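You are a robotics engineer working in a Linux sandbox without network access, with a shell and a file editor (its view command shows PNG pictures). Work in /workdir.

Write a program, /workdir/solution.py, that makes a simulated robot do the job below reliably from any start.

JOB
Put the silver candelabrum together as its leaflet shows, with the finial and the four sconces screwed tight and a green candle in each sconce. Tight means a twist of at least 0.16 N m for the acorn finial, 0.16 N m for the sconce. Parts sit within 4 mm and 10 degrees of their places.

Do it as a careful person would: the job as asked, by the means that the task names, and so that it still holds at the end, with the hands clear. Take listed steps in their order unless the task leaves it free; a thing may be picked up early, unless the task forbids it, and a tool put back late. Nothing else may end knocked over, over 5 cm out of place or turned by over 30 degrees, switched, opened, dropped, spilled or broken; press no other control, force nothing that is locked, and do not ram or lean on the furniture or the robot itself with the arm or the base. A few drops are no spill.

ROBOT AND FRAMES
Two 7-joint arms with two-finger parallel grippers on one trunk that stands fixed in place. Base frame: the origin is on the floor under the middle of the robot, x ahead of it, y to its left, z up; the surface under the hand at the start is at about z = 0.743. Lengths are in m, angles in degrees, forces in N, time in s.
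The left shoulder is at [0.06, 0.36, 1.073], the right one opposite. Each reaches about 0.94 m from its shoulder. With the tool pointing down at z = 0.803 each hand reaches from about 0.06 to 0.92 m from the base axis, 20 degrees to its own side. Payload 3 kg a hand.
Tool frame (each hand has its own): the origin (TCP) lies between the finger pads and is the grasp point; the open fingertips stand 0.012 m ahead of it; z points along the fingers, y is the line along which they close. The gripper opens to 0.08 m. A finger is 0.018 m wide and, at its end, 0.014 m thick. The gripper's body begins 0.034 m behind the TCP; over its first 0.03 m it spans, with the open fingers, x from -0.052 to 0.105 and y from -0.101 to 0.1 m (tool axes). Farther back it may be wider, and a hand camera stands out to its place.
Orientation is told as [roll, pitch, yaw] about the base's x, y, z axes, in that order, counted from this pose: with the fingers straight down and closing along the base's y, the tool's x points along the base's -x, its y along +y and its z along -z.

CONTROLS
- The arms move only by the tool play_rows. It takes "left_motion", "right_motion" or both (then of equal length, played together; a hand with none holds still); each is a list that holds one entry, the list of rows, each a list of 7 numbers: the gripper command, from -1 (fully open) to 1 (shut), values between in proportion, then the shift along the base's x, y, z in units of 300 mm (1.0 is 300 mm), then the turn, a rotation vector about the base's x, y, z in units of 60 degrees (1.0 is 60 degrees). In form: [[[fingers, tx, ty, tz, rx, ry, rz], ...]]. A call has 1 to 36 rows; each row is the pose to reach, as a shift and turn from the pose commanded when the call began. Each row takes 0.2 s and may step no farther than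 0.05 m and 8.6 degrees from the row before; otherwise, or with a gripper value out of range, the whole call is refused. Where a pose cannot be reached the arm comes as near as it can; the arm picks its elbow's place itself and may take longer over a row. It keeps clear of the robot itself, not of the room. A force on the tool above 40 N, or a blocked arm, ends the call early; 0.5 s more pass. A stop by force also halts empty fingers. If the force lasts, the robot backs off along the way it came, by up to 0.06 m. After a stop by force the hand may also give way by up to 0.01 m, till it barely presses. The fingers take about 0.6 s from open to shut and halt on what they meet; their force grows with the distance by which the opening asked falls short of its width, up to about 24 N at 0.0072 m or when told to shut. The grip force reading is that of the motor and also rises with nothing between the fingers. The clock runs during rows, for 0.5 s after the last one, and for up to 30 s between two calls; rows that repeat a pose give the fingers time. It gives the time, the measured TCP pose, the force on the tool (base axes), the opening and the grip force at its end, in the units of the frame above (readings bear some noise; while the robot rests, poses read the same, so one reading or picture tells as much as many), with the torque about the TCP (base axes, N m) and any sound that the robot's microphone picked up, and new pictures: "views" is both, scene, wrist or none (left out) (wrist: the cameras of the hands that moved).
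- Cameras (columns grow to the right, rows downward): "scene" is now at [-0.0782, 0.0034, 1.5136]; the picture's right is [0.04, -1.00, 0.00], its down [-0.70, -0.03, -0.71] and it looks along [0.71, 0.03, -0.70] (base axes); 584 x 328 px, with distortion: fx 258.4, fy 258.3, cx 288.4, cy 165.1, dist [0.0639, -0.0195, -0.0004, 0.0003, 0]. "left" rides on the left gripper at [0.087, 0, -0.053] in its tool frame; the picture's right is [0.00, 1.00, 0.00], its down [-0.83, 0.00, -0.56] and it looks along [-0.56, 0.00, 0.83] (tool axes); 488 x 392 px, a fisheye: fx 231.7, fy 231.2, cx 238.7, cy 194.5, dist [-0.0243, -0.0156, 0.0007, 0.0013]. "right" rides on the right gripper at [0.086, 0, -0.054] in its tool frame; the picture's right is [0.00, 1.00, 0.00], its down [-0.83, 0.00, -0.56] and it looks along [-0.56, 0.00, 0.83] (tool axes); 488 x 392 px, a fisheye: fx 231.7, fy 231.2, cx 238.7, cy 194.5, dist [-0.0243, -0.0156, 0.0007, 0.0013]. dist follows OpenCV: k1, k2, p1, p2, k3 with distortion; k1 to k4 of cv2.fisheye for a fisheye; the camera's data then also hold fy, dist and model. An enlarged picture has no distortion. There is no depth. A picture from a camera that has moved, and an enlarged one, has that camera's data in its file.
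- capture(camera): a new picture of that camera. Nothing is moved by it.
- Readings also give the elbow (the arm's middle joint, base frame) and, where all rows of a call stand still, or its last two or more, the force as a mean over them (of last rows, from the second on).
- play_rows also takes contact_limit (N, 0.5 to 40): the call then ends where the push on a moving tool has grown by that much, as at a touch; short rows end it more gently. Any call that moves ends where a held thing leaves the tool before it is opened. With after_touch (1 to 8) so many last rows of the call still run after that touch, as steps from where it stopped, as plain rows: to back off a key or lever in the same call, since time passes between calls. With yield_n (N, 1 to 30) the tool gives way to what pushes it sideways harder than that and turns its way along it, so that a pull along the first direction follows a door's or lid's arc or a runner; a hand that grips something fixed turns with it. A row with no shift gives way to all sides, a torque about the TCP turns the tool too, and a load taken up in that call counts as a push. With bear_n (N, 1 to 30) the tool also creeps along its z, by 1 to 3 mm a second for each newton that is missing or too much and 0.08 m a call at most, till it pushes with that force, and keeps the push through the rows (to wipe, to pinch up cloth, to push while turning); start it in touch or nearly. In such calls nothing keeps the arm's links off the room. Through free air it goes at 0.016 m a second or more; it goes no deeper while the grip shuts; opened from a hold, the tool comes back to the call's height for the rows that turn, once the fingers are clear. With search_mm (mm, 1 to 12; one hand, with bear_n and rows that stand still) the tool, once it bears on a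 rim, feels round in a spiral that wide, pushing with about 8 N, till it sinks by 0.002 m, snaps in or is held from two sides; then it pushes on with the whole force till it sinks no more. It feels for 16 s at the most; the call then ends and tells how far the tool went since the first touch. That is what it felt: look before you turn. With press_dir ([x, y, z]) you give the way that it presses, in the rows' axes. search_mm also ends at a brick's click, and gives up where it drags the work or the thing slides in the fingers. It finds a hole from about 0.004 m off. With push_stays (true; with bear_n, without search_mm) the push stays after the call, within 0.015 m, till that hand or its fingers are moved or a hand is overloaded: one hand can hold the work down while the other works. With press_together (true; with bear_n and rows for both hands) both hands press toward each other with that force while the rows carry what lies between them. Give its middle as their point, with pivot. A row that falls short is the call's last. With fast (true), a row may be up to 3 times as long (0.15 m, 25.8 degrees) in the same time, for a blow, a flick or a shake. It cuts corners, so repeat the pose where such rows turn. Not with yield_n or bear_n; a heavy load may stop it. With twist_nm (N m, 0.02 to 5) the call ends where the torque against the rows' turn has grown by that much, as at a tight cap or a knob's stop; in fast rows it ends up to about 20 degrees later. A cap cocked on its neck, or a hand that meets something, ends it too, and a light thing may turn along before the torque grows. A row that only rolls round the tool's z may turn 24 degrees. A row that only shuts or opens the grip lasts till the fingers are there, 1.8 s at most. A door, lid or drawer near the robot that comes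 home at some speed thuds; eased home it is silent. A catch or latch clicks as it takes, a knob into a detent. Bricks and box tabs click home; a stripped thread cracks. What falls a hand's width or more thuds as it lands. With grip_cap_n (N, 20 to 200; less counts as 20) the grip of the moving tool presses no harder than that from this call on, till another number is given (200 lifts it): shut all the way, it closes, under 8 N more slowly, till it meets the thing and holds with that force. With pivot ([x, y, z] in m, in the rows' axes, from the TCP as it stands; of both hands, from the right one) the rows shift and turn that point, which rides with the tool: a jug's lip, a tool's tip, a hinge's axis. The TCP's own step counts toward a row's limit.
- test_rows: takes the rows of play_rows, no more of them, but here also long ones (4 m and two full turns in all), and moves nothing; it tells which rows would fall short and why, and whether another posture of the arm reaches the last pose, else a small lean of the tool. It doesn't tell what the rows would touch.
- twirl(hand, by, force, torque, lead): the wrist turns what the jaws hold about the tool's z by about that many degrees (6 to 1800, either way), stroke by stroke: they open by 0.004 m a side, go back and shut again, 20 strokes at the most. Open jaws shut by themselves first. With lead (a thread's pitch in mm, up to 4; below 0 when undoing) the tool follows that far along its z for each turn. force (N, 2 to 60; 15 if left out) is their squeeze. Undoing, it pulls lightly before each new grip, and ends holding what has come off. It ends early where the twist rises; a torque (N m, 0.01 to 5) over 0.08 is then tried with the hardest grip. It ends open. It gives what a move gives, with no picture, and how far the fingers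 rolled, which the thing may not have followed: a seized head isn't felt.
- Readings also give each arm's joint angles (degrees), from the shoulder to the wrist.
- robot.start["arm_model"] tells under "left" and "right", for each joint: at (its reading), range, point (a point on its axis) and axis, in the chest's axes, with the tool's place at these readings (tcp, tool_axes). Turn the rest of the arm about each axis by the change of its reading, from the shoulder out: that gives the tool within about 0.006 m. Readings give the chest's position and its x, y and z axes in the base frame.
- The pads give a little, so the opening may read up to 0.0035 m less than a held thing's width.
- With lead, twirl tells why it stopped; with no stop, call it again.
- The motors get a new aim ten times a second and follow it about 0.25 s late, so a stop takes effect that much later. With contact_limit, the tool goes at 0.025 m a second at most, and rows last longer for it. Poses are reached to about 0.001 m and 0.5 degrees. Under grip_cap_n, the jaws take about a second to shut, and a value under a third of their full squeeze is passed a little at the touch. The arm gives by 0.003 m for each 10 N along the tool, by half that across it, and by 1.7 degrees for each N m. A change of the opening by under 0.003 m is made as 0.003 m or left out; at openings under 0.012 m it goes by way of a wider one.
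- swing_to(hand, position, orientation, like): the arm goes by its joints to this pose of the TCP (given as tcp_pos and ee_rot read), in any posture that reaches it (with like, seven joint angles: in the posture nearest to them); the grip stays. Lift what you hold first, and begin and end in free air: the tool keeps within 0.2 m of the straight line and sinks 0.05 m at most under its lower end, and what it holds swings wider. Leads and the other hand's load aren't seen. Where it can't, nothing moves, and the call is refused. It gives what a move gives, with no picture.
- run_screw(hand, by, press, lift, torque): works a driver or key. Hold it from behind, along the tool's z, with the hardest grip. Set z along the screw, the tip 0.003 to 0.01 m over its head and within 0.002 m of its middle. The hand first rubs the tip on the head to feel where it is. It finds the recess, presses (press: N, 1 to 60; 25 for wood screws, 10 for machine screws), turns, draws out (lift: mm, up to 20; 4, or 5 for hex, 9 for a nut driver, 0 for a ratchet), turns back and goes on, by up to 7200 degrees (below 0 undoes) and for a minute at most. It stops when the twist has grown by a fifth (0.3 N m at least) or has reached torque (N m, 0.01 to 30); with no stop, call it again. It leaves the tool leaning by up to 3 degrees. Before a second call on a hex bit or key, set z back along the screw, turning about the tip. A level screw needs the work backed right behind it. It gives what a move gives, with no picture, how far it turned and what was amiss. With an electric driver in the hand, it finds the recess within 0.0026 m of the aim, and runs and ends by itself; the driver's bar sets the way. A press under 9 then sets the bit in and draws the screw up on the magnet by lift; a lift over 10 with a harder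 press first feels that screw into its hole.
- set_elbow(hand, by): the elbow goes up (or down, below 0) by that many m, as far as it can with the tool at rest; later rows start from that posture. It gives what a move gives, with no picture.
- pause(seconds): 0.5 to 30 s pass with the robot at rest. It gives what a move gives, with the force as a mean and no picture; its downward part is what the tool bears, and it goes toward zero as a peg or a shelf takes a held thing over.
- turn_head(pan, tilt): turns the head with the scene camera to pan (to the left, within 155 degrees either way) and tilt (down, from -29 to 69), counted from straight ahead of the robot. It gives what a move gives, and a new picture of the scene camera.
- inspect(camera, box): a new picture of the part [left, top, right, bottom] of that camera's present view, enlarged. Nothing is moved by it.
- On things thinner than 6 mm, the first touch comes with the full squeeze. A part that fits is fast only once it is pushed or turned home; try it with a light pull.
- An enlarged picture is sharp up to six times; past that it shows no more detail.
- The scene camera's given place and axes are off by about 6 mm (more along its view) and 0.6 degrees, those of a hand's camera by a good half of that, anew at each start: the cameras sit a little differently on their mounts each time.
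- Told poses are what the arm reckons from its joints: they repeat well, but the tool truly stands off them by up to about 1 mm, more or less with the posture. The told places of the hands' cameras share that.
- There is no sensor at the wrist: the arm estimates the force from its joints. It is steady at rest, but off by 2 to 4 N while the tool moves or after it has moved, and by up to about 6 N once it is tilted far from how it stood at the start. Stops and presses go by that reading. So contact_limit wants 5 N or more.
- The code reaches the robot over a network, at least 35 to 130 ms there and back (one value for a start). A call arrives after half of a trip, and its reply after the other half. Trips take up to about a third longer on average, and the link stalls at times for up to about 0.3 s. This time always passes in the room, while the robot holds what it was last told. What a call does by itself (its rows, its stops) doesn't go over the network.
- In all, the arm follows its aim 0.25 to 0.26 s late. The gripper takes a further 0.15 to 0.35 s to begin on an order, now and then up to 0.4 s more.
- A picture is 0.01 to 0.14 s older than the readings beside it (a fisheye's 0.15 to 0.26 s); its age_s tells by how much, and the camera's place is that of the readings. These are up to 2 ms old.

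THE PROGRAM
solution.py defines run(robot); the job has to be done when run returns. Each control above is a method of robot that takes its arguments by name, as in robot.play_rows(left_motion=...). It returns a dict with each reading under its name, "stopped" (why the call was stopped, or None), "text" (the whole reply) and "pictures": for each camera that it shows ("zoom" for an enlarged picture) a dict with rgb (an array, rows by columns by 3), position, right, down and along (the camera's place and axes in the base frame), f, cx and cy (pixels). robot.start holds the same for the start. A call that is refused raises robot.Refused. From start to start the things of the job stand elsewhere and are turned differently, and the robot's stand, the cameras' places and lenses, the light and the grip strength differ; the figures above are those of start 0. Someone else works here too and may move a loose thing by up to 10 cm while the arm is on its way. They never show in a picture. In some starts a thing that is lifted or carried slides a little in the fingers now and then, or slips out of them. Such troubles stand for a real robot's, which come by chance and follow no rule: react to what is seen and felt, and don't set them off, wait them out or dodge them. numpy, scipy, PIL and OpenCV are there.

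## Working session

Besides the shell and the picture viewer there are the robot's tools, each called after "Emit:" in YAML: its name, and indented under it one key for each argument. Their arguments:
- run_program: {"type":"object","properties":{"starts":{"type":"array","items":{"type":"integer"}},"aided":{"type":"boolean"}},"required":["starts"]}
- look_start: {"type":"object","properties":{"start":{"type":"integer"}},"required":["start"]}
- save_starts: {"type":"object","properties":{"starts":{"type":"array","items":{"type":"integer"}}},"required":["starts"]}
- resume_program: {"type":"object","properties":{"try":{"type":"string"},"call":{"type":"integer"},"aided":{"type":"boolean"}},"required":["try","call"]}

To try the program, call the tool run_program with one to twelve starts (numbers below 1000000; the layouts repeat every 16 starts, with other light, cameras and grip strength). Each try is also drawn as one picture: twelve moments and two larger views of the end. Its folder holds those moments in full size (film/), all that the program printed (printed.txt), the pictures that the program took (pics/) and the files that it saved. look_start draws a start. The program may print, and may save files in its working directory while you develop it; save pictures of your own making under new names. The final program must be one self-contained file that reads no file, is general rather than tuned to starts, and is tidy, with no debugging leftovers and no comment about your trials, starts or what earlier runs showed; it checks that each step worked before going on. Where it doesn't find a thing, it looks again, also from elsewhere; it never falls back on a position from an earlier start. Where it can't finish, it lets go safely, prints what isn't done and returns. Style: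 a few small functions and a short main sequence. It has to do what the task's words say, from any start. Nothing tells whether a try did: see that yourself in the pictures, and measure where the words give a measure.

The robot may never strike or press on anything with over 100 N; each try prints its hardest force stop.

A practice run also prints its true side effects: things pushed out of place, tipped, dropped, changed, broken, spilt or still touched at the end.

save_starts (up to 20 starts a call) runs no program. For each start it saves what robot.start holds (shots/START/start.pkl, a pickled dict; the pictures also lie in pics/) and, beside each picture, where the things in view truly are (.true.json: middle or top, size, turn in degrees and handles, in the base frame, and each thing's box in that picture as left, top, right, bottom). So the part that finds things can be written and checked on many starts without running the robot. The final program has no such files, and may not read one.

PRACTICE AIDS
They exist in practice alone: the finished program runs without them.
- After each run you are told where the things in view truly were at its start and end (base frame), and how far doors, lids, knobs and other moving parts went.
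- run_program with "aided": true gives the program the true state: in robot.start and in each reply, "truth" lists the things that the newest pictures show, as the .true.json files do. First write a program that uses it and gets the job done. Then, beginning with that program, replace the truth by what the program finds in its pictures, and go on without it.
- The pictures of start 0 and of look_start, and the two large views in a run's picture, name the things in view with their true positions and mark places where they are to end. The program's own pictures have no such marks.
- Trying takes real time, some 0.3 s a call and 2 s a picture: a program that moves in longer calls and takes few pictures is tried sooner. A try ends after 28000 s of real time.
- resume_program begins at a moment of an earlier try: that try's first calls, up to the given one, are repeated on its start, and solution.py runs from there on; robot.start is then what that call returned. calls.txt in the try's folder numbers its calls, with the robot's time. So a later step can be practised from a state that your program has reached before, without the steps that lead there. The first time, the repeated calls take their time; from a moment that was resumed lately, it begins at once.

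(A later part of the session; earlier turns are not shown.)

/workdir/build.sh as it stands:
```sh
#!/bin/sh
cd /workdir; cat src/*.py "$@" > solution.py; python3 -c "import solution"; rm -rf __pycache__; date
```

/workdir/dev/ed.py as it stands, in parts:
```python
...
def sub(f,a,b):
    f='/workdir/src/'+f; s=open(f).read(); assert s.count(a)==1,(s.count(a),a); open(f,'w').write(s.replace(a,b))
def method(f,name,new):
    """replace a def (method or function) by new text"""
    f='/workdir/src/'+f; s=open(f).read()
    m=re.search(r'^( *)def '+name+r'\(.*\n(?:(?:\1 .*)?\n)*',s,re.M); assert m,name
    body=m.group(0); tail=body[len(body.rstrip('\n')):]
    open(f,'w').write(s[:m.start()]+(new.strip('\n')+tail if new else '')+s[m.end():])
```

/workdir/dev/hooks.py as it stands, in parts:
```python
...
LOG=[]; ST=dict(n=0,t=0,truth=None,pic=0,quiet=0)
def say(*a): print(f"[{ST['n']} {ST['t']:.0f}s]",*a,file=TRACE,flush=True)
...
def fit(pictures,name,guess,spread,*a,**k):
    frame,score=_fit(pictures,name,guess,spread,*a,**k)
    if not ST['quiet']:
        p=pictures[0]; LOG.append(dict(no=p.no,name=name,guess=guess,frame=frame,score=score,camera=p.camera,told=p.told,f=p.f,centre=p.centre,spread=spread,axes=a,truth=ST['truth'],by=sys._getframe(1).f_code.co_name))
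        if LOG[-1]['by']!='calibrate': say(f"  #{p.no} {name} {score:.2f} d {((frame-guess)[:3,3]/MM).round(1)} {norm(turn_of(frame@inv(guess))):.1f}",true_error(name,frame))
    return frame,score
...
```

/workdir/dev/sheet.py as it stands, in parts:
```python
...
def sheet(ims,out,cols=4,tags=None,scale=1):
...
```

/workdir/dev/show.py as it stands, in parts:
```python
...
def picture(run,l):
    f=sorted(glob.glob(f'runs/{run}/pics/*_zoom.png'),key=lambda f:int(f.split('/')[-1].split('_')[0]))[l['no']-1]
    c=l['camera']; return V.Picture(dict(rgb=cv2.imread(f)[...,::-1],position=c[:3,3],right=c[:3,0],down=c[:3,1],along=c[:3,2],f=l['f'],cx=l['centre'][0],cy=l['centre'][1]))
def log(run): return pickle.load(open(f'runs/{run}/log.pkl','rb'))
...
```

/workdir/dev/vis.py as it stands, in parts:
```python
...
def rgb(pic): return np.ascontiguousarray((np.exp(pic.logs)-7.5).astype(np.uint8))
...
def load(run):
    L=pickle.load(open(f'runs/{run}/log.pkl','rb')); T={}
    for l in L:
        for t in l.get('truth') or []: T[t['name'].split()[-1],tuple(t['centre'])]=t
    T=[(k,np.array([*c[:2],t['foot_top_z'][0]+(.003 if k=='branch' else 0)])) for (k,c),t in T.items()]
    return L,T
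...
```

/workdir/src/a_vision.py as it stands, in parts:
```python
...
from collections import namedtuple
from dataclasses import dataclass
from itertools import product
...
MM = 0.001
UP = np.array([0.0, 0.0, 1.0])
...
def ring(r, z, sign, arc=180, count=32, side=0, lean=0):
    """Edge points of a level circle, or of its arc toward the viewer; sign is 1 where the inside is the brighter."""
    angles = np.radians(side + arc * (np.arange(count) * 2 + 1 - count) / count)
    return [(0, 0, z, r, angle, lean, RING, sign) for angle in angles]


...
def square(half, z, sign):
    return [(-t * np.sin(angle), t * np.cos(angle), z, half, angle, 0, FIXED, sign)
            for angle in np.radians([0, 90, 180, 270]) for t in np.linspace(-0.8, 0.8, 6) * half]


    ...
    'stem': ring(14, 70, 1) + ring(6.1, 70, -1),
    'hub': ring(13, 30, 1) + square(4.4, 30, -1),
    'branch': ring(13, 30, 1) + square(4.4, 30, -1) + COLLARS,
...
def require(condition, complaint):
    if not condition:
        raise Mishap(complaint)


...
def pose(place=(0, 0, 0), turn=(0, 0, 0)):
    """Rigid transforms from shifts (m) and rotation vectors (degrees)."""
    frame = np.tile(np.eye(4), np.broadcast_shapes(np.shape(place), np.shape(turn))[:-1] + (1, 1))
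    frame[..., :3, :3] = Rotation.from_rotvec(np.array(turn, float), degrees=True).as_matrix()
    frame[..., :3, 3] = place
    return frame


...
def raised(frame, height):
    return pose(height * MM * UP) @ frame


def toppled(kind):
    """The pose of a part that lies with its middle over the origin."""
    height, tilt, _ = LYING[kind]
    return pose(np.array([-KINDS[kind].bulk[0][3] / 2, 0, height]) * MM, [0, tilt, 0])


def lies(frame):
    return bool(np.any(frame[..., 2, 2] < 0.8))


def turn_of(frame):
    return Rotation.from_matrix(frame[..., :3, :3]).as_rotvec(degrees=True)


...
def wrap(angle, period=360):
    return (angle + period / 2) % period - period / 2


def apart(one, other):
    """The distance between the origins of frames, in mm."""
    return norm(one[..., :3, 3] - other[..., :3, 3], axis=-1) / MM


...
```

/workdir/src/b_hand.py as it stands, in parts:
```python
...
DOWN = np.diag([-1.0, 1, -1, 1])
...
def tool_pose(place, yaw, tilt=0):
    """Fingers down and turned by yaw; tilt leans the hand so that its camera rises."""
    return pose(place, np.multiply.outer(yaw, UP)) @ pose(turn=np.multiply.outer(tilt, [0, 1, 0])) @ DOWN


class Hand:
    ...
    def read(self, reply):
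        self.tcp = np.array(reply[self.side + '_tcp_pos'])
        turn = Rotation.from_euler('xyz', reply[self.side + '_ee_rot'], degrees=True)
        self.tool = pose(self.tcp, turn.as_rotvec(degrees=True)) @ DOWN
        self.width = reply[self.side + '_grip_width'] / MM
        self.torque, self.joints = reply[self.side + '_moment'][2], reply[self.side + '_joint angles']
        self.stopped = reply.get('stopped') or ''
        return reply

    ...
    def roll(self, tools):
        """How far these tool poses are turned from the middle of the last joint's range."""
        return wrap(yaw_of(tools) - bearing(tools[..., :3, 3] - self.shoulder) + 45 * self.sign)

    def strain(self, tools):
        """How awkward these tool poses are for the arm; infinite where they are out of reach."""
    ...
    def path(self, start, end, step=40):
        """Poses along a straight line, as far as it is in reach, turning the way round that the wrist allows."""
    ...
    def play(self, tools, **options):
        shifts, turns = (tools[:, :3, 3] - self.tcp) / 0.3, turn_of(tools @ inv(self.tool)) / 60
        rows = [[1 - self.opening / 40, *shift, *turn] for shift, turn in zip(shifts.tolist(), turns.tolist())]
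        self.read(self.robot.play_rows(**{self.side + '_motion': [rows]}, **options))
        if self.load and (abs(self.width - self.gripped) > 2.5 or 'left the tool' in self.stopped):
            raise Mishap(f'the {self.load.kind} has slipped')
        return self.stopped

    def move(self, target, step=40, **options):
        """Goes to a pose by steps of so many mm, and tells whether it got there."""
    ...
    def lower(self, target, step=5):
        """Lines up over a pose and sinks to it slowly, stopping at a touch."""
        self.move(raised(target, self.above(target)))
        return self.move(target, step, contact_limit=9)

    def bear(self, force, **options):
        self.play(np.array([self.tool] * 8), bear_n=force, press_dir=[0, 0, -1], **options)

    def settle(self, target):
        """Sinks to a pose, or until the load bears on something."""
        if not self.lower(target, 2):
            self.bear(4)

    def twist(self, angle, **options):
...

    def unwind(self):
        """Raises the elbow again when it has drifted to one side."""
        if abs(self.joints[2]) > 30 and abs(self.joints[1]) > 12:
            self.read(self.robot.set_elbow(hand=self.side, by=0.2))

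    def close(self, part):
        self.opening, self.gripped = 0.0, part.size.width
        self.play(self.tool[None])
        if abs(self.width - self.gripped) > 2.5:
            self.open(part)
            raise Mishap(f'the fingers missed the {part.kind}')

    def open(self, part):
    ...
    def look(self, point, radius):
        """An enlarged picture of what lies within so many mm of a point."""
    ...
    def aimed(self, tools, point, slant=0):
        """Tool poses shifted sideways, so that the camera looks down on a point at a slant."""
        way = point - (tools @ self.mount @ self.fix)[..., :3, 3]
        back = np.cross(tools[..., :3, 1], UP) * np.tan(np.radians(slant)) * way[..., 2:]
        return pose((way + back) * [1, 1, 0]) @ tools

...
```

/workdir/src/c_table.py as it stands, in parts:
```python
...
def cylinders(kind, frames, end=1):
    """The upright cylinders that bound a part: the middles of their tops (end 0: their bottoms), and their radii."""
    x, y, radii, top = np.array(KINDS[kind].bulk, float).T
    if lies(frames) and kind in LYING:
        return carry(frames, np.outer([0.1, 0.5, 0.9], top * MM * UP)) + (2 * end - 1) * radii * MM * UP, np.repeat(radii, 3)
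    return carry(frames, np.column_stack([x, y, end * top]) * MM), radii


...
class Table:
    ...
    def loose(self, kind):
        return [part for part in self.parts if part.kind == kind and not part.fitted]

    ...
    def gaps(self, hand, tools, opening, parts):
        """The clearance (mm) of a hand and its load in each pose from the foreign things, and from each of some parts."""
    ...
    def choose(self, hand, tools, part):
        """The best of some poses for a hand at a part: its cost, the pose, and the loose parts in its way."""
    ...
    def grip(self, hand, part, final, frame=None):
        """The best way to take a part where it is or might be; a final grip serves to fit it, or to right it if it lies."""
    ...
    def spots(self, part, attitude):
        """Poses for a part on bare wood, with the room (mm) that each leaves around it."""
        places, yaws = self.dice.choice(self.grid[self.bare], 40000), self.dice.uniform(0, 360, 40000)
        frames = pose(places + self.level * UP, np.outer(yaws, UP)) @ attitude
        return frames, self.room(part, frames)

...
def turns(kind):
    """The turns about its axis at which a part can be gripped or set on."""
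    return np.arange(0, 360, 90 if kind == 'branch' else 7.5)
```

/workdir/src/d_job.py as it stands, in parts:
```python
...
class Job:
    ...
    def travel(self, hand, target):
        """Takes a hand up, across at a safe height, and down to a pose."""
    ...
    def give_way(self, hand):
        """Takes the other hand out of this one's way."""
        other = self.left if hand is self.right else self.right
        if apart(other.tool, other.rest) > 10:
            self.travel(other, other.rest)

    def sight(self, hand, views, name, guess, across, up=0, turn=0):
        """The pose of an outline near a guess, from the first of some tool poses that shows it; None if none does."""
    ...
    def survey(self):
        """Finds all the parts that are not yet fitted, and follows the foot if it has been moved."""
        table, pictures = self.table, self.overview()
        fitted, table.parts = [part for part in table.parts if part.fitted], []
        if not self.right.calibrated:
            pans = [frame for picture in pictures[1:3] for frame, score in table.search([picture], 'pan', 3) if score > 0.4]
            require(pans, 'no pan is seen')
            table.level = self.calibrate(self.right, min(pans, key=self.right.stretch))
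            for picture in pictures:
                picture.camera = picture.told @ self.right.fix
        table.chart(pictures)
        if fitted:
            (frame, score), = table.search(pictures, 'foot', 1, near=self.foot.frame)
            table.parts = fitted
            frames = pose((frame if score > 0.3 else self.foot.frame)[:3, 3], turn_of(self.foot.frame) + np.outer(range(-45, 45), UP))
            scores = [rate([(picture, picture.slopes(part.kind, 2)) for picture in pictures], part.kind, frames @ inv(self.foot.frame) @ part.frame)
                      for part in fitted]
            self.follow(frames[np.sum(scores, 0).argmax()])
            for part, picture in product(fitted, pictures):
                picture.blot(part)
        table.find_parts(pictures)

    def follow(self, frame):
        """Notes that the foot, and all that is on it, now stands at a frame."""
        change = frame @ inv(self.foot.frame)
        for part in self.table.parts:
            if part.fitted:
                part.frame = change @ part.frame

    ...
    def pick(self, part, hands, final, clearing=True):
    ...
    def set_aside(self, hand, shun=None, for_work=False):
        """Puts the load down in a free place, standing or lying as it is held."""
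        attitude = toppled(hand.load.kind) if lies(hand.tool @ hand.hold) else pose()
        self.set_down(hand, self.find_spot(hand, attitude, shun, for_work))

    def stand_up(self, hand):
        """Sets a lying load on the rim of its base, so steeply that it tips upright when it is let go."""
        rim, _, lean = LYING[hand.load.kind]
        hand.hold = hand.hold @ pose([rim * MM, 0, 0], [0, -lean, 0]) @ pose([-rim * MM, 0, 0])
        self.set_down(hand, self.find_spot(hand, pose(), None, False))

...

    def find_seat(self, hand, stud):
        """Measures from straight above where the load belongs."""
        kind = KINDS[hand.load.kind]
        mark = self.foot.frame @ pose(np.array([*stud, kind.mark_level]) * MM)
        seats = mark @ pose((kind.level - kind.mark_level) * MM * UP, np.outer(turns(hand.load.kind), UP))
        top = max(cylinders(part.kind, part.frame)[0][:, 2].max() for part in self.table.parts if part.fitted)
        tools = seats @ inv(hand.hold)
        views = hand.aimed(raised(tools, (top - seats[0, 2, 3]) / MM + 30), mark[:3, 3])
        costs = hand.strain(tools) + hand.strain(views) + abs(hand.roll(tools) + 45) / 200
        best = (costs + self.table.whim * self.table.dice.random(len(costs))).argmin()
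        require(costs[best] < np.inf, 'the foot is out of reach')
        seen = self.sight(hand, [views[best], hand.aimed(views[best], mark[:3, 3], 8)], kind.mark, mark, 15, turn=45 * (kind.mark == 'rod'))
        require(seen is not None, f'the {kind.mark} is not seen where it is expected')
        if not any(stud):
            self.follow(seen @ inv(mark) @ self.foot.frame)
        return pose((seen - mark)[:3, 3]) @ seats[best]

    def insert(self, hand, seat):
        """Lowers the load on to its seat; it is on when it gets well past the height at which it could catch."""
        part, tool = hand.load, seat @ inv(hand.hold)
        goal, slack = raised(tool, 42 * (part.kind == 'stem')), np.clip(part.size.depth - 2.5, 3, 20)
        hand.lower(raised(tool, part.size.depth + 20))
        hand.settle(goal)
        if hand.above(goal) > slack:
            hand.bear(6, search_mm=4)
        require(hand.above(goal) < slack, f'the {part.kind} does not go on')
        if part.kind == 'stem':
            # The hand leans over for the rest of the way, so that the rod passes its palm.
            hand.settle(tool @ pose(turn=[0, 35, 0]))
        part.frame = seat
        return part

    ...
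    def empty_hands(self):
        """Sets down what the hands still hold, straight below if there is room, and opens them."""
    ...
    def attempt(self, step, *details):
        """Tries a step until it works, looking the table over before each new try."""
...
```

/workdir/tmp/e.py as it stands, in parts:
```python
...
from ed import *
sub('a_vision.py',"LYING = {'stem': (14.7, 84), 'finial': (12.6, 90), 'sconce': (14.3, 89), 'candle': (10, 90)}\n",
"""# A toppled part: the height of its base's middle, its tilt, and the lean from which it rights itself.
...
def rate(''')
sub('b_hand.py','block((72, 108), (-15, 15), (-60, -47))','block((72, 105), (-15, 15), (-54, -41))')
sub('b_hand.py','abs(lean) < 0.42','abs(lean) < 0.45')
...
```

```bash
cd /workdir && cat > tmp/p.py <<'EOF'
import sys; sys.path.insert(0,'dev')
from ed import *
sub('a_vision.py',"""    'hub': ring(13""","""    'square': square(4, 96, 0),
    'hub': ring(13""")
method('d_job.py','find_seat','''
    def find_seat(self, hand, stud):
        """Measures from straight above where the load belongs."""
        kind = hand.load.size
        mark = self.foot.frame @ pose(np.array([*stud, kind.mark_level]) * MM)
        seats = pose((kind.level - kind.mark_level) * MM * UP, np.outer(turns(hand.load.kind), UP))
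        top = max(cylinders(part.kind, part.frame)[0][:, 2].max() for part in self.table.parts if part.fitted)
        tools = mark @ seats @ inv(hand.hold)
        views = hand.aimed(raised(tools, (top - self.table.level) / MM - kind.level + 30), mark[:3, 3])
        costs = hand.strain(tools) + hand.strain(views) + abs(hand.roll(tools) + 45) / 200
        costs += self.table.whim * self.table.dice.random(len(costs))
        require(costs.min() < np.inf, 'the foot is out of reach')
        alike = abs(hand.roll(views) - hand.roll(views[costs.argmin()])) < 40
        views = views[[costs.argmin(), (costs + 10 * alike).argmin()]]
        seen = self.sight(hand, views, kind.mark, mark, 15, turn=45 * (kind.mark == 'rod'))
        if seen is not None and hand.load.kind == 'branch':
            seen = self.sight(hand, [hand.tool], 'square', seen, 2, turn=45)
        require(seen is not None, f'the {kind.mark} is not seen where it is expected')
        if not any(stud):
            self.follow(seen @ inv(mark) @ self.foot.frame)
        return min(seen @ seats, key=lambda seat: norm(turn_of(inv(seat) @ hand.tool @ hand.hold)))
''')
sub('d_job.py',"""            hand.bear(6, search_mm=4)
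""","""            hand.bear(6, search_mm=4)
            drift = pose((hand.tcp - goal[:3, 3]) * [1, 1, 0])
            seat, tool = drift @ seat, drift @ tool
            self.follow(drift @ self.foot.frame)
""")
sub('d_job.py',"""            frames = pose((frame if score > 0.3 else self.foot.frame)[:3, 3], turn_of(self.foot.frame) + np.outer(range(-45, 45), UP))
""","""            yaws = np.arange(-45, 45)
            frames = pose((frame if score > 0.3 else self.foot.frame)[:3, 3], turn_of(self.foot.frame) + np.outer(yaws, UP))
""")
sub('d_job.py',"np.sum(scores, 0).argmax()","np.argmax(np.sum(scores, 0) - abs(yaws) / 1000)")
sub('b_hand.py',"""        if not self.lower(target, 2):
            self.bear(4)
""","""        bias = self.push
        if not self.lower(target, 2):
            self.bear(max(bias + 4, 2))
""")
sub('b_hand.py',"""        self.torque, self.joints = reply[self.side + '_moment'][2], reply[self.side + '_joint angles']
""","""        self.push, self.torque = reply[self.side + '_ft_force'][2], reply[self.side + '_moment'][2]
        self.joints = reply[self.side + '_joint angles']
""")
EOF
python3 tmp/p.py; cat > tmp/q.py <<'EOF'
import sys; sys.path.insert(0,'dev')
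from show import *
ims=[];tags=[]
for run in sorted(glob.glob('runs/020*')):
    run=run[5:]
    for i,l in enumerate([l for l in log(run) if l.get('by')=='DROP']):
        if l['it']['tilt']>20 and i%3:
            p=picture(run,l); ims.append(rgb(p)); tags.append(f"{run[9:]} {l['no']} {l['name']} {l['it']['tilt']}")
            if i%3==1: print(l['it'])
sheet(ims,'tmp/a.png',6,tags,.5)
EOF
python3 tmp/q.py | head -4
```

```text
{'name': 'sconce', 'centre': [0.549, -0.133, 0.76], 'size': [0.03, 0.029, 0.038], 'yaw': 158.0, 'tilt': 89, 'foot_top_z': [0.74, 0.779]}
{'name': 'green candle', 'centre': [0.694, -0.842, 0.755], 'size': [0.02, 0.019, 0.1], 'yaw': 158.0, 'tilt': 90, 'foot_top_z': [0.742, 0.768]}
{'name': 'acorn finial', 'centre': [0.55, 0.217, 0.75], 'size': [0.026, 0.025, 0.038], 'yaw': -155.0, 'tilt': 90, 'foot_top_z': [0.738, 0.763]}
{'name': 'sconce', 'centre': [0.578, -0.13, 0.752], 'size': [0.03, 0.029, 0.038], 'yaw': -127.0, 'tilt': 89, 'foot_top_z': [0.733, 0.771]}
```

View /workdir/tmp/a.png

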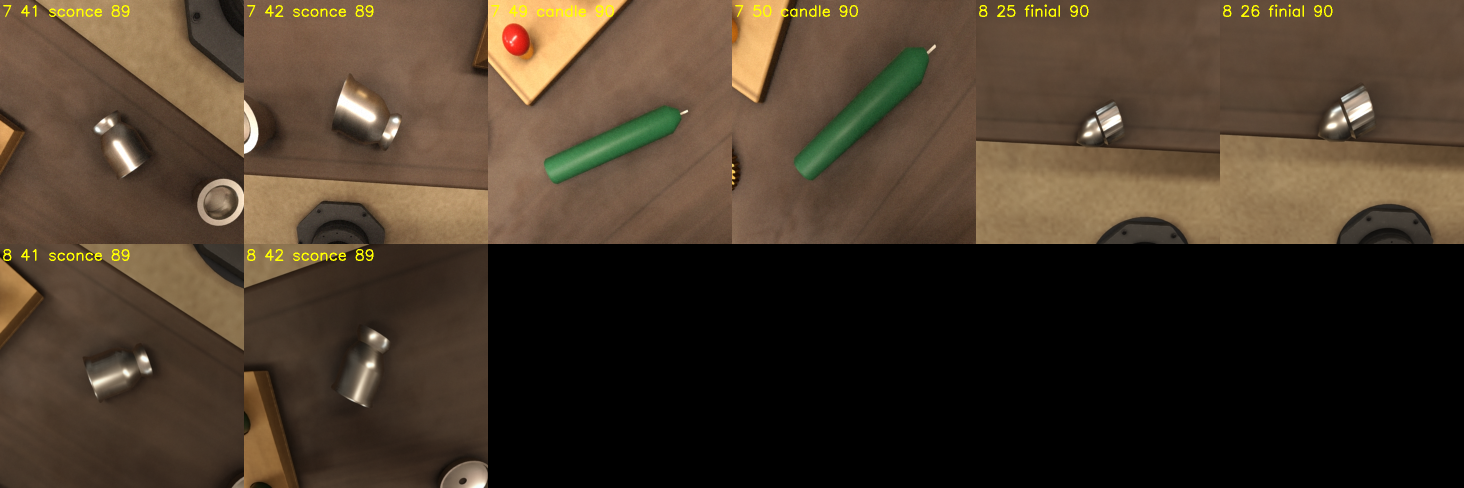

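```bash
cd /workdir && cat > tmp/p.py <<'EOF'
import sys; sys.path.insert(0,'dev')
from ed import *
method('b_hand.py','unwind','''
    def unwind(self):
        """Raises the elbow when it has drifted to one side; high above the table, also untwists the upper arm."""
        if abs(self.joints[2]) > 30 and abs(self.joints[1]) > 12:
            self.read(self.robot.set_elbow(hand=self.side, by=0.2))
        if abs(self.joints[2]) > 100 and self.tcp[2] > self.shoulder[2]:
            swing, lift, twist, *others = self.joints
            orientation = Rotation.from_matrix((self.tool @ DOWN)[:3, :3]).as_euler('xyz', degrees=True)
            with suppress(self.robot.Refused):
                self.read(self.robot.swing_to(hand=self.side, position=self.tcp.tolist(), orientation=orientation.tolist(),
                                              like=[wrap(swing + 180), -lift, wrap(twist + 180), *others]))
''')
sub('a_vision.py',"from dataclasses","from contextlib import suppress\nfrom dataclasses")
EOF
python3 tmp/p.py; cat > dev/e9.py <<'EOF'
def _run(robot):
    job=Job(robot); job.survey(); h=job.right; T=job.table; dice=np.random.default_rng(int(h.tcp[0]*1e4))
    job.attempt(job.place_foot)
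    def truth(kind,p):
        c=[t for t in ST['truth'] if t['name'].split()[-1]==kind]
        return min(c,key=lambda t:norm(np.subtract(t['centre'],p)[:2])) if c else dict(centre=p,tilt=-1)
    def shots(kind,p,ks,by):
        job.give_way(h); h.opening=80.
        for k in ks:
            ys,ts=np.reshape(np.meshgrid(np.arange(0,360,15),[0,15,30]),(2,-1))
            V=h.aimed(tool_pose([0,0,T.level+[.26,.17,.12][k]],ys,ts),p); c=h.strain(V)+dice.uniform(0,1,len(V))+9*(T.gaps(h,V,80,T.parts).min(0)<10)
            if c.min()>8: V=tool_pose(p+[0,0,.2],ys,ts); c=h.strain(V)
            job.travel(h,V[c.argmin()]); pic=h.look(p,[120,75,65][k]); tr=truth(kind,p); p=np.array(tr['centre'])
            LOG.append(dict(no=pic.no,name=kind,frame=pose(p),score=0,camera=pic.camera,told=pic.told,f=pic.f,centre=pic.centre,truth=ST['truth'],by=by,it=tr,level=T.level))
        say(by,pic.no,kind,tr['centre'],tr['tilt']); return p,tr,pic
    laid=[]
    for kind in ['stem','finial','sconce','candle']:
      try:
        part=min(T.loose(kind),key=lambda p:T.grip(h,p,False)[0])
        g=job.pick(part,job.hands,False)
        F,room=T.spots(part,pose()); tools=raised(F,0)@inv(g.hold); lean=tools@pose(turn=[0,[52,40][kind in('stem','candle')],0])
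        lean=pose((T.level+.016-(lean@g.hold)[:,2,3:4])*UP)@lean
        m=np.minimum(room,90)-30*g.strain(lean)-30*g.strain(raised(lean,60))-.03*apart(F,g.tool)-.05*abs(g.roll(tools)-g.roll(g.tool))+dice.uniform(0,25,len(F))
        for i in np.argsort(-m)[:300]:
            if T.choose(g,lean[i:i+1],part)[0]<10: break
        job.travel(g,lean[i]); g.opening=80.; g.load=None; g.play(np.array([g.tool]*5)); g.move(raised(g.tool,90))
        part.frame=F[i]
        p,tr,pic=shots(kind,F[i][:3,3],[0,1,2],'DROP')
        part.frame=pose([*p[:2],T.level])
        if tr['tilt']>45: part.frame=fit([pic],'lying '+kind,part.frame@toppled(kind),3,0,180)[0]; laid.append(part)
      except Mishap: job.empty_hands(); job.survey()
    known=list(T.parts)
    for i in range(2):
        job.survey(); say('FOUND',len(T.parts),[(p.kind,[(round(apart(q.frame,p.frame)),lies(q.frame)) for q in T.loose(p.kind) if lies(q.frame) or min(apart(q.frame,r.frame) for r in known if r.kind==q.kind and r not in laid or r is job.foot)>10]) for p in laid])
    T.parts=known
    for part in laid:
        try:
            for _ in range(3):
                if T.grip(h,part,True)[0]>8: job.set_aside(job.pick(part,job.hands,False))
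                else: job.stand_up(job.pick(part,[h],True)); break
        except Mishap: job.empty_hands()
        say('EXPECT',part.frame[:3,3].round(3)); p,tr,pic=shots(part.kind,part.frame[:3,3],[0],'RIGHTED')
EOF
./build.sh dev/hooks.py dev/e9.py
```

```text
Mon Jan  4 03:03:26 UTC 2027
```

Emit:
run_program:
  starts: [12,13,14,15,19,24]
  aided: true

```text
start 12: the program ran to its end; ended at 695 s after 297 calls; force stops 0; side effects: none; picture: runs/029_start12/film.png
truly, at the start (base frame, m): candelabrum foot middle [0.71, 0.021, 0.816], turned -86.0 degrees; baluster stem middle [0.611, 0.109, 0.78], turned -92.0 degrees; four-armed branch middle [0.835, 0.197, 0.767], turned -91.0 degrees; drip pan middle [0.59, -0.05, 0.75], turned -84.0 degrees; green candle middle [0.668, -0.223, 0.8], turned -95.0 degrees; drip pan middle [0.831, -0.015, 0.75], turned -65.0 degrees; green candle middle [0.727, -0.229, 0.8], turned -95.0 degrees; drip pan middle [0.712, -0.102, 0.75], turned -94.0 degrees; green candle middle [0.787, -0.234, 0.8], turned -95.0 degrees; drip pan middle [0.899, -0.112, 0.75], turned -95.0 degrees; green candle middle [0.847, -0.24, 0.8], turned -95.0 degrees; acorn finial middle [0.672, 0.16, 0.764], turned -57.0 degrees; sconce middle [0.567, -0.166, 0.764], turned -72.0 degrees; sconce middle [0.634, -0.155, 0.764], turned -75.0 degrees; sconce middle [0.701, -0.165, 0.764], turned -101.0 degrees; sconce middle [0.826, -0.155, 0.764], turned -114.0 degrees
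truly, at the end (base frame, m): candelabrum foot middle [0.615, -0.51, 0.816], turned -120.0 degrees; baluster stem middle [0.565, -0.218, 0.78], turned -99.0 degrees; four-armed branch middle [0.835, 0.197, 0.767], turned -91.0 degrees; drip pan middle [0.59, -0.05, 0.75], turned -84.0 degrees; green candle middle [0.563, -0.717, 0.755], turned -124.0 degrees; drip pan middle [0.831, -0.015, 0.75], turned -65.0 degrees; green candle middle [0.727, -0.229, 0.8], turned -95.0 degrees; drip pan middle [0.712, -0.102, 0.75], turned -94.0 degrees; green candle middle [0.787, -0.234, 0.8], turned -95.0 degrees; drip pan middle [0.899, -0.112, 0.75], turned -95.0 degrees; green candle middle [0.847, -0.24, 0.8], turned -95.0 degrees; acorn finial middle [0.565, 0.043, 0.764], turned -123.0 degrees; sconce middle [0.604, -0.296, 0.764], turned 93.0 degrees; sconce middle [0.634, -0.155, 0.764], turned -75.0 degrees; sconce middle [0.701, -0.165, 0.764], turned -101.0 degrees; sconce middle [0.826, -0.155, 0.764], turned -114.0 degrees
Setback: the foot is not seen where it is expected

start 13: the program ran to its end; ended at 679 s after 309 calls; force stops 0; side effects: none; picture: runs/029_start13/film.png
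truly, at the start (base frame, m): candelabrum foot middle [0.703, 0.022, 0.802], turned -79.0 degrees; baluster stem middle [0.667, 0.167, 0.767], turned -66.0 degrees; four-armed branch middle [0.805, 0.192, 0.754], turned -85.0 degrees; drip pan middle [0.572, -0.025, 0.737], turned -123.0 degrees; green candle middle [0.557, -0.262, 0.787], turned -102.0 degrees; drip pan middle [0.677, -0.101, 0.737], turned -90.0 degrees; green candle middle [0.615, -0.274, 0.787], turned -102.0 degrees; drip pan middle [0.766, -0.102, 0.737], turned -81.0 degrees; green candle middle [0.674, -0.286, 0.787], turned -102.0 degrees; drip pan middle [0.838, -0.104, 0.737], turned -103.0 degrees; green candle middle [0.733, -0.299, 0.787], turned -102.0 degrees; acorn finial middle [0.568, 0.212, 0.751], turned -107.0 degrees; sconce middle [0.58, -0.203, 0.751], turned -102.0 degrees; sconce middle [0.637, -0.199, 0.751], turned -87.0 degrees; sconce middle [0.731, -0.2, 0.751], turned -63.0 degrees; sconce middle [0.789, -0.194, 0.751], turned -82.0 degrees
truly, at the end (base frame, m): candelabrum foot middle [0.593, -0.566, 0.802], turned -146.0 degrees; baluster stem middle [0.624, 0.129, 0.767], turned -161.0 degrees; four-armed branch middle [0.805, 0.192, 0.754], turned -85.0 degrees; drip pan middle [0.572, -0.025, 0.737], turned -123.0 degrees; green candle middle [0.557, -0.262, 0.787], turned -102.0 degrees; drip pan middle [0.677, -0.101, 0.737], turned -90.0 degrees; green candle middle [0.615, -0.274, 0.787], turned -102.0 degrees; drip pan middle [0.766, -0.102, 0.737], turned -81.0 degrees; green candle middle [0.674, -0.286, 0.787], turned -102.0 degrees; drip pan middle [0.838, -0.104, 0.737], turned -103.0 degrees; green candle middle [0.56, -0.123, 0.782], turned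 100.0 degrees; acorn finial middle [0.705, 0.01, 0.751], turned -72.0 degrees; sconce middle [0.58, -0.203, 0.751], turned -102.0 degrees; sconce middle [0.637, -0.199, 0.751], turned -87.0 degrees; sconce middle [0.731, -0.2, 0.751], turned -63.0 degrees; sconce middle [0.516, -0.74, 0.746], turned -128.0 degrees

start 14: the program ran to its end; ended at 764 s after 347 calls; force stops 0; side effects: none; picture: runs/029_start14/film.png
truly, at the start (base frame, m): candelabrum foot middle [0.712, 0.008, 0.817], turned -109.0 degrees; baluster stem middle [0.71, 0.12, 0.782], turned -84.0 degrees; four-armed branch middle [0.866, 0.167, 0.769], turned -93.0 degrees; drip pan middle [0.595, 0.012, 0.752], turned -84.0 degrees; green candle middle [0.568, -0.31, 0.802], turned -77.0 degrees; drip pan middle [0.832, -0.025, 0.752], turned -98.0 degrees; green candle middle [0.627, -0.297, 0.802], turned -77.0 degrees; drip pan middle [0.735, -0.117, 0.752], turned -87.0 degrees; green candle middle [0.685, -0.283, 0.802], turned -77.0 degrees; drip pan middle [0.89, -0.137, 0.752], turned -111.0 degrees; green candle middle [0.744, -0.27, 0.802], turned -77.0 degrees; acorn finial middle [0.708, 0.23, 0.766], turned -130.0 degrees; sconce middle [0.642, -0.177, 0.766], turned -80.0 degrees; sconce middle [0.733, -0.19, 0.766], turned -103.0 degrees; sconce middle [0.792, -0.177, 0.766], turned -111.0 degrees; sconce middle [0.843, -0.218, 0.766], turned -104.0 degrees
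truly, at the end (base frame, m): candelabrum foot middle [0.605, -0.561, 0.817], turned -156.0 degrees; baluster stem middle [0.709, 0.02, 0.782], turned 141.0 degrees; four-armed branch middle [0.866, 0.167, 0.769], turned -93.0 degrees; drip pan middle [0.595, 0.012, 0.752], turned -84.0 degrees; green candle middle [0.568, -0.31, 0.802], turned -77.0 degrees; drip pan middle [0.832, -0.025, 0.752], turned -98.0 degrees; green candle middle [0.627, -0.297, 0.802], turned -77.0 degrees; drip pan middle [0.735, -0.117, 0.752], turned -87.0 degrees; green candle middle [0.685, -0.283, 0.802], turned -77.0 degrees; drip pan middle [0.89, -0.137, 0.752], turned -111.0 degrees; green candle middle [0.584, -0.074, 0.757], turned -67.0 degrees; acorn finial middle [0.6, 0.149, 0.766], turned -120.0 degrees; sconce middle [0.574, -0.171, 0.766], turned -179.0 degrees; sconce middle [0.733, -0.19, 0.766], turned -103.0 degrees; sconce middle [0.792, -0.177, 0.766], turned -111.0 degrees; sconce middle [0.843, -0.218, 0.766], turned -104.0 degrees

start 15: the program ran to its end; ended at 642 s after 310 calls; force stops 0; side effects: none; picture: runs/029_start15/film.png
truly, at the start (base frame, m): candelabrum foot middle [0.761, 0.177, 0.808], turned -102.0 degrees; baluster stem middle [0.616, 0.161, 0.772], turned -63.0 degrees; four-armed branch middle [0.783, 0.367, 0.76], turned -66.0 degrees; drip pan middle [0.632, 0.065, 0.742], turned -67.0 degrees; green candle middle [0.631, -0.145, 0.792], turned -85.0 degrees; drip pan middle [0.71, 0.051, 0.742], turned -87.0 degrees; green candle middle [0.691, -0.14, 0.792], turned -85.0 degrees; drip pan middle [0.781, 0.023, 0.742], turned -90.0 degrees; green candle middle [0.75, -0.134, 0.792], turned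 -85.0 degrees; drip pan middle [0.858, -0.012, 0.742], turned -89.0 degrees; green candle middle [0.81, -0.129, 0.792], turned -85.0 degrees; acorn finial middle [0.534, 0.329, 0.756], turned -79.0 degrees; sconce middle [0.653, -0.047, 0.756], turned -75.0 degrees; sconce middle [0.7, -0.057, 0.756], turned -83.0 degrees; sconce middle [0.786, -0.046, 0.756], turned -105.0 degrees; sconce middle [0.876, -0.077, 0.756], turned -59.0 degrees
truly, at the end (base frame, m): candelabrum foot middle [0.691, -0.433, 0.808], turned -146.0 degrees; baluster stem middle [0.585, 0.251, 0.755], turned -54.0 degrees; four-armed branch middle [0.783, 0.367, 0.76], turned -66.0 degrees; drip pan middle [0.632, 0.065, 0.742], turned -67.0 degrees; green candle middle [0.631, -0.145, 0.792], turned -85.0 degrees; drip pan middle [0.71, 0.051, 0.742], turned -87.0 degrees; green candle middle [0.691, -0.14, 0.792], turned -85.0 degrees; drip pan middle [0.781, 0.023, 0.742], turned -90.0 degrees; green candle middle [0.75, -0.134, 0.792], turned -85.0 degrees; drip pan middle [0.858, -0.012, 0.742], turned -89.0 degrees; green candle middle [0.599, -0.047, 0.747], turned -68.0 degrees; acorn finial middle [0.58, 0.134, 0.756], turned -8.0 degrees; sconce middle [0.764, 0.172, 0.752], turned -64.0 degrees; sconce middle [0.7, -0.057, 0.756], turned -83.0 degrees; sconce middle [0.786, -0.046, 0.756], turned -105.0 degrees; sconce middle [0.876, -0.077, 0.756], turned -59.0 degrees

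start 19: the program ran to its end; ended at 557 s after 224 calls; force stops 0; side effects: none; picture: runs/029_start19/film.png
truly, at the start (base frame, m): candelabrum foot middle [0.764, 0.022, 0.809], turned -86.0 degrees; baluster stem middle [0.662, 0.17, 0.773], turned -93.0 degrees; four-armed branch middle [0.846, 0.205, 0.76], turned -85.0 degrees; drip pan middle [0.633, -0.084, 0.743], turned -96.0 degrees; green candle middle [0.638, -0.24, 0.793], turned -97.0 degrees; drip pan middle [0.705, -0.1, 0.743], turned -94.0 degrees; green candle middle [0.698, -0.247, 0.793], turned -97.0 degrees; drip pan middle [0.784, -0.097, 0.743], turned -122.0 degrees; green candle middle [0.757, -0.255, 0.793], turned -97.0 degrees; drip pan middle [0.877, -0.082, 0.743], turned -106.0 degrees; green candle middle [0.817, -0.263, 0.793], turned -97.0 degrees; acorn finial middle [0.678, 0.274, 0.757], turned -108.0 degrees; sconce middle [0.558, -0.115, 0.757], turned -73.0 degrees; sconce middle [0.66, -0.159, 0.757], turned -68.0 degrees; sconce middle [0.772, -0.178, 0.757], turned -89.0 degrees; sconce middle [0.874, -0.183, 0.757], turned -94.0 degrees
truly, at the end (base frame, m): candelabrum foot middle [0.605, -0.525, 0.809], turned -109.0 degrees; baluster stem middle [0.611, 0.004, 0.756], turned 108.0 degrees; four-armed branch middle [0.846, 0.205, 0.76], turned -85.0 degrees; drip pan middle [0.633, -0.084, 0.743], turned -96.0 degrees; green candle middle [0.638, -0.24, 0.793], turned -97.0 degrees; drip pan middle [0.705, -0.1, 0.743], turned -94.0 degrees; green candle middle [0.698, -0.247, 0.793], turned -97.0 degrees; drip pan middle [0.784, -0.097, 0.743], turned -122.0 degrees; green candle middle [0.757, -0.255, 0.793], turned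 -97.0 degrees; drip pan middle [0.877, -0.082, 0.743], turned -106.0 degrees; green candle middle [0.551, -0.322, 0.788], turned 68.0 degrees; acorn finial middle [0.613, 0.301, 0.757], turned -100.0 degrees; sconce middle [0.557, -0.116, 0.757], turned -82.0 degrees; sconce middle [0.66, -0.159, 0.757], turned -68.0 degrees; sconce middle [0.772, -0.178, 0.757], turned -89.0 degrees; sconce middle [0.874, -0.183, 0.757], turned -94.0 degrees

start 24: the program ran to its end; ended at 615 s after 263 calls; force stops 0; side effects: none; picture: runs/029_start24/film.png
truly, at the start (base frame, m): candelabrum foot middle [0.795, 0.034, 0.808], turned -123.0 degrees; baluster stem middle [0.693, 0.169, 0.772], turned -109.0 degrees; four-armed branch middle [0.828, 0.243, 0.76], turned -86.0 degrees; drip pan middle [0.638, -0.002, 0.742], turned -95.0 degrees; green candle middle [0.583, -0.227, 0.792], turned -102.0 degrees; drip pan middle [0.715, -0.098, 0.742], turned -89.0 degrees; green candle middle [0.642, -0.239, 0.792], turned -102.0 degrees; drip pan middle [0.792, -0.093, 0.742], turned -94.0 degrees; green candle middle [0.701, -0.252, 0.792], turned -102.0 degrees; drip pan middle [0.857, -0.097, 0.742], turned -95.0 degrees; green candle middle [0.759, -0.265, 0.792], turned -102.0 degrees; acorn finial middle [0.637, 0.193, 0.756], turned -126.0 degrees; sconce middle [0.643, -0.149, 0.756], turned -77.0 degrees; sconce middle [0.705, -0.169, 0.756], turned -82.0 degrees; sconce middle [0.776, -0.163, 0.756], turned -95.0 degrees; sconce middle [0.839, -0.159, 0.756], turned -64.0 degrees
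truly, at the end (base frame, m): candelabrum foot middle [0.616, -0.502, 0.808], turned -157.0 degrees; baluster stem middle [0.566, -0.043, 0.755], turned -164.0 degrees; four-armed branch middle [0.828, 0.243, 0.76], turned -86.0 degrees; drip pan middle [0.638, -0.002, 0.742], turned -95.0 degrees; green candle middle [0.583, -0.227, 0.792], turned -102.0 degrees; drip pan middle [0.715, -0.098, 0.742], turned -89.0 degrees; green candle middle [0.642, -0.239, 0.792], turned -102.0 degrees; drip pan middle [0.792, -0.093, 0.742], turned -94.0 degrees; green candle middle [0.701, -0.252, 0.792], turned -102.0 degrees; drip pan middle [0.857, -0.097, 0.742], turned -95.0 degrees; green candle middle [0.839, 0.042, 0.747], turned 118.0 degrees; acorn finial middle [0.666, 0.067, 0.756], turned -144.0 degrees; sconce middle [0.643, -0.149, 0.756], turned -77.0 degrees; sconce middle [0.705, -0.169, 0.756], turned -82.0 degrees; sconce middle [0.823, -0.231, 0.756], turned -94.0 degrees; sconce middle [0.839, -0.159, 0.756], turned -64.0 degrees
```

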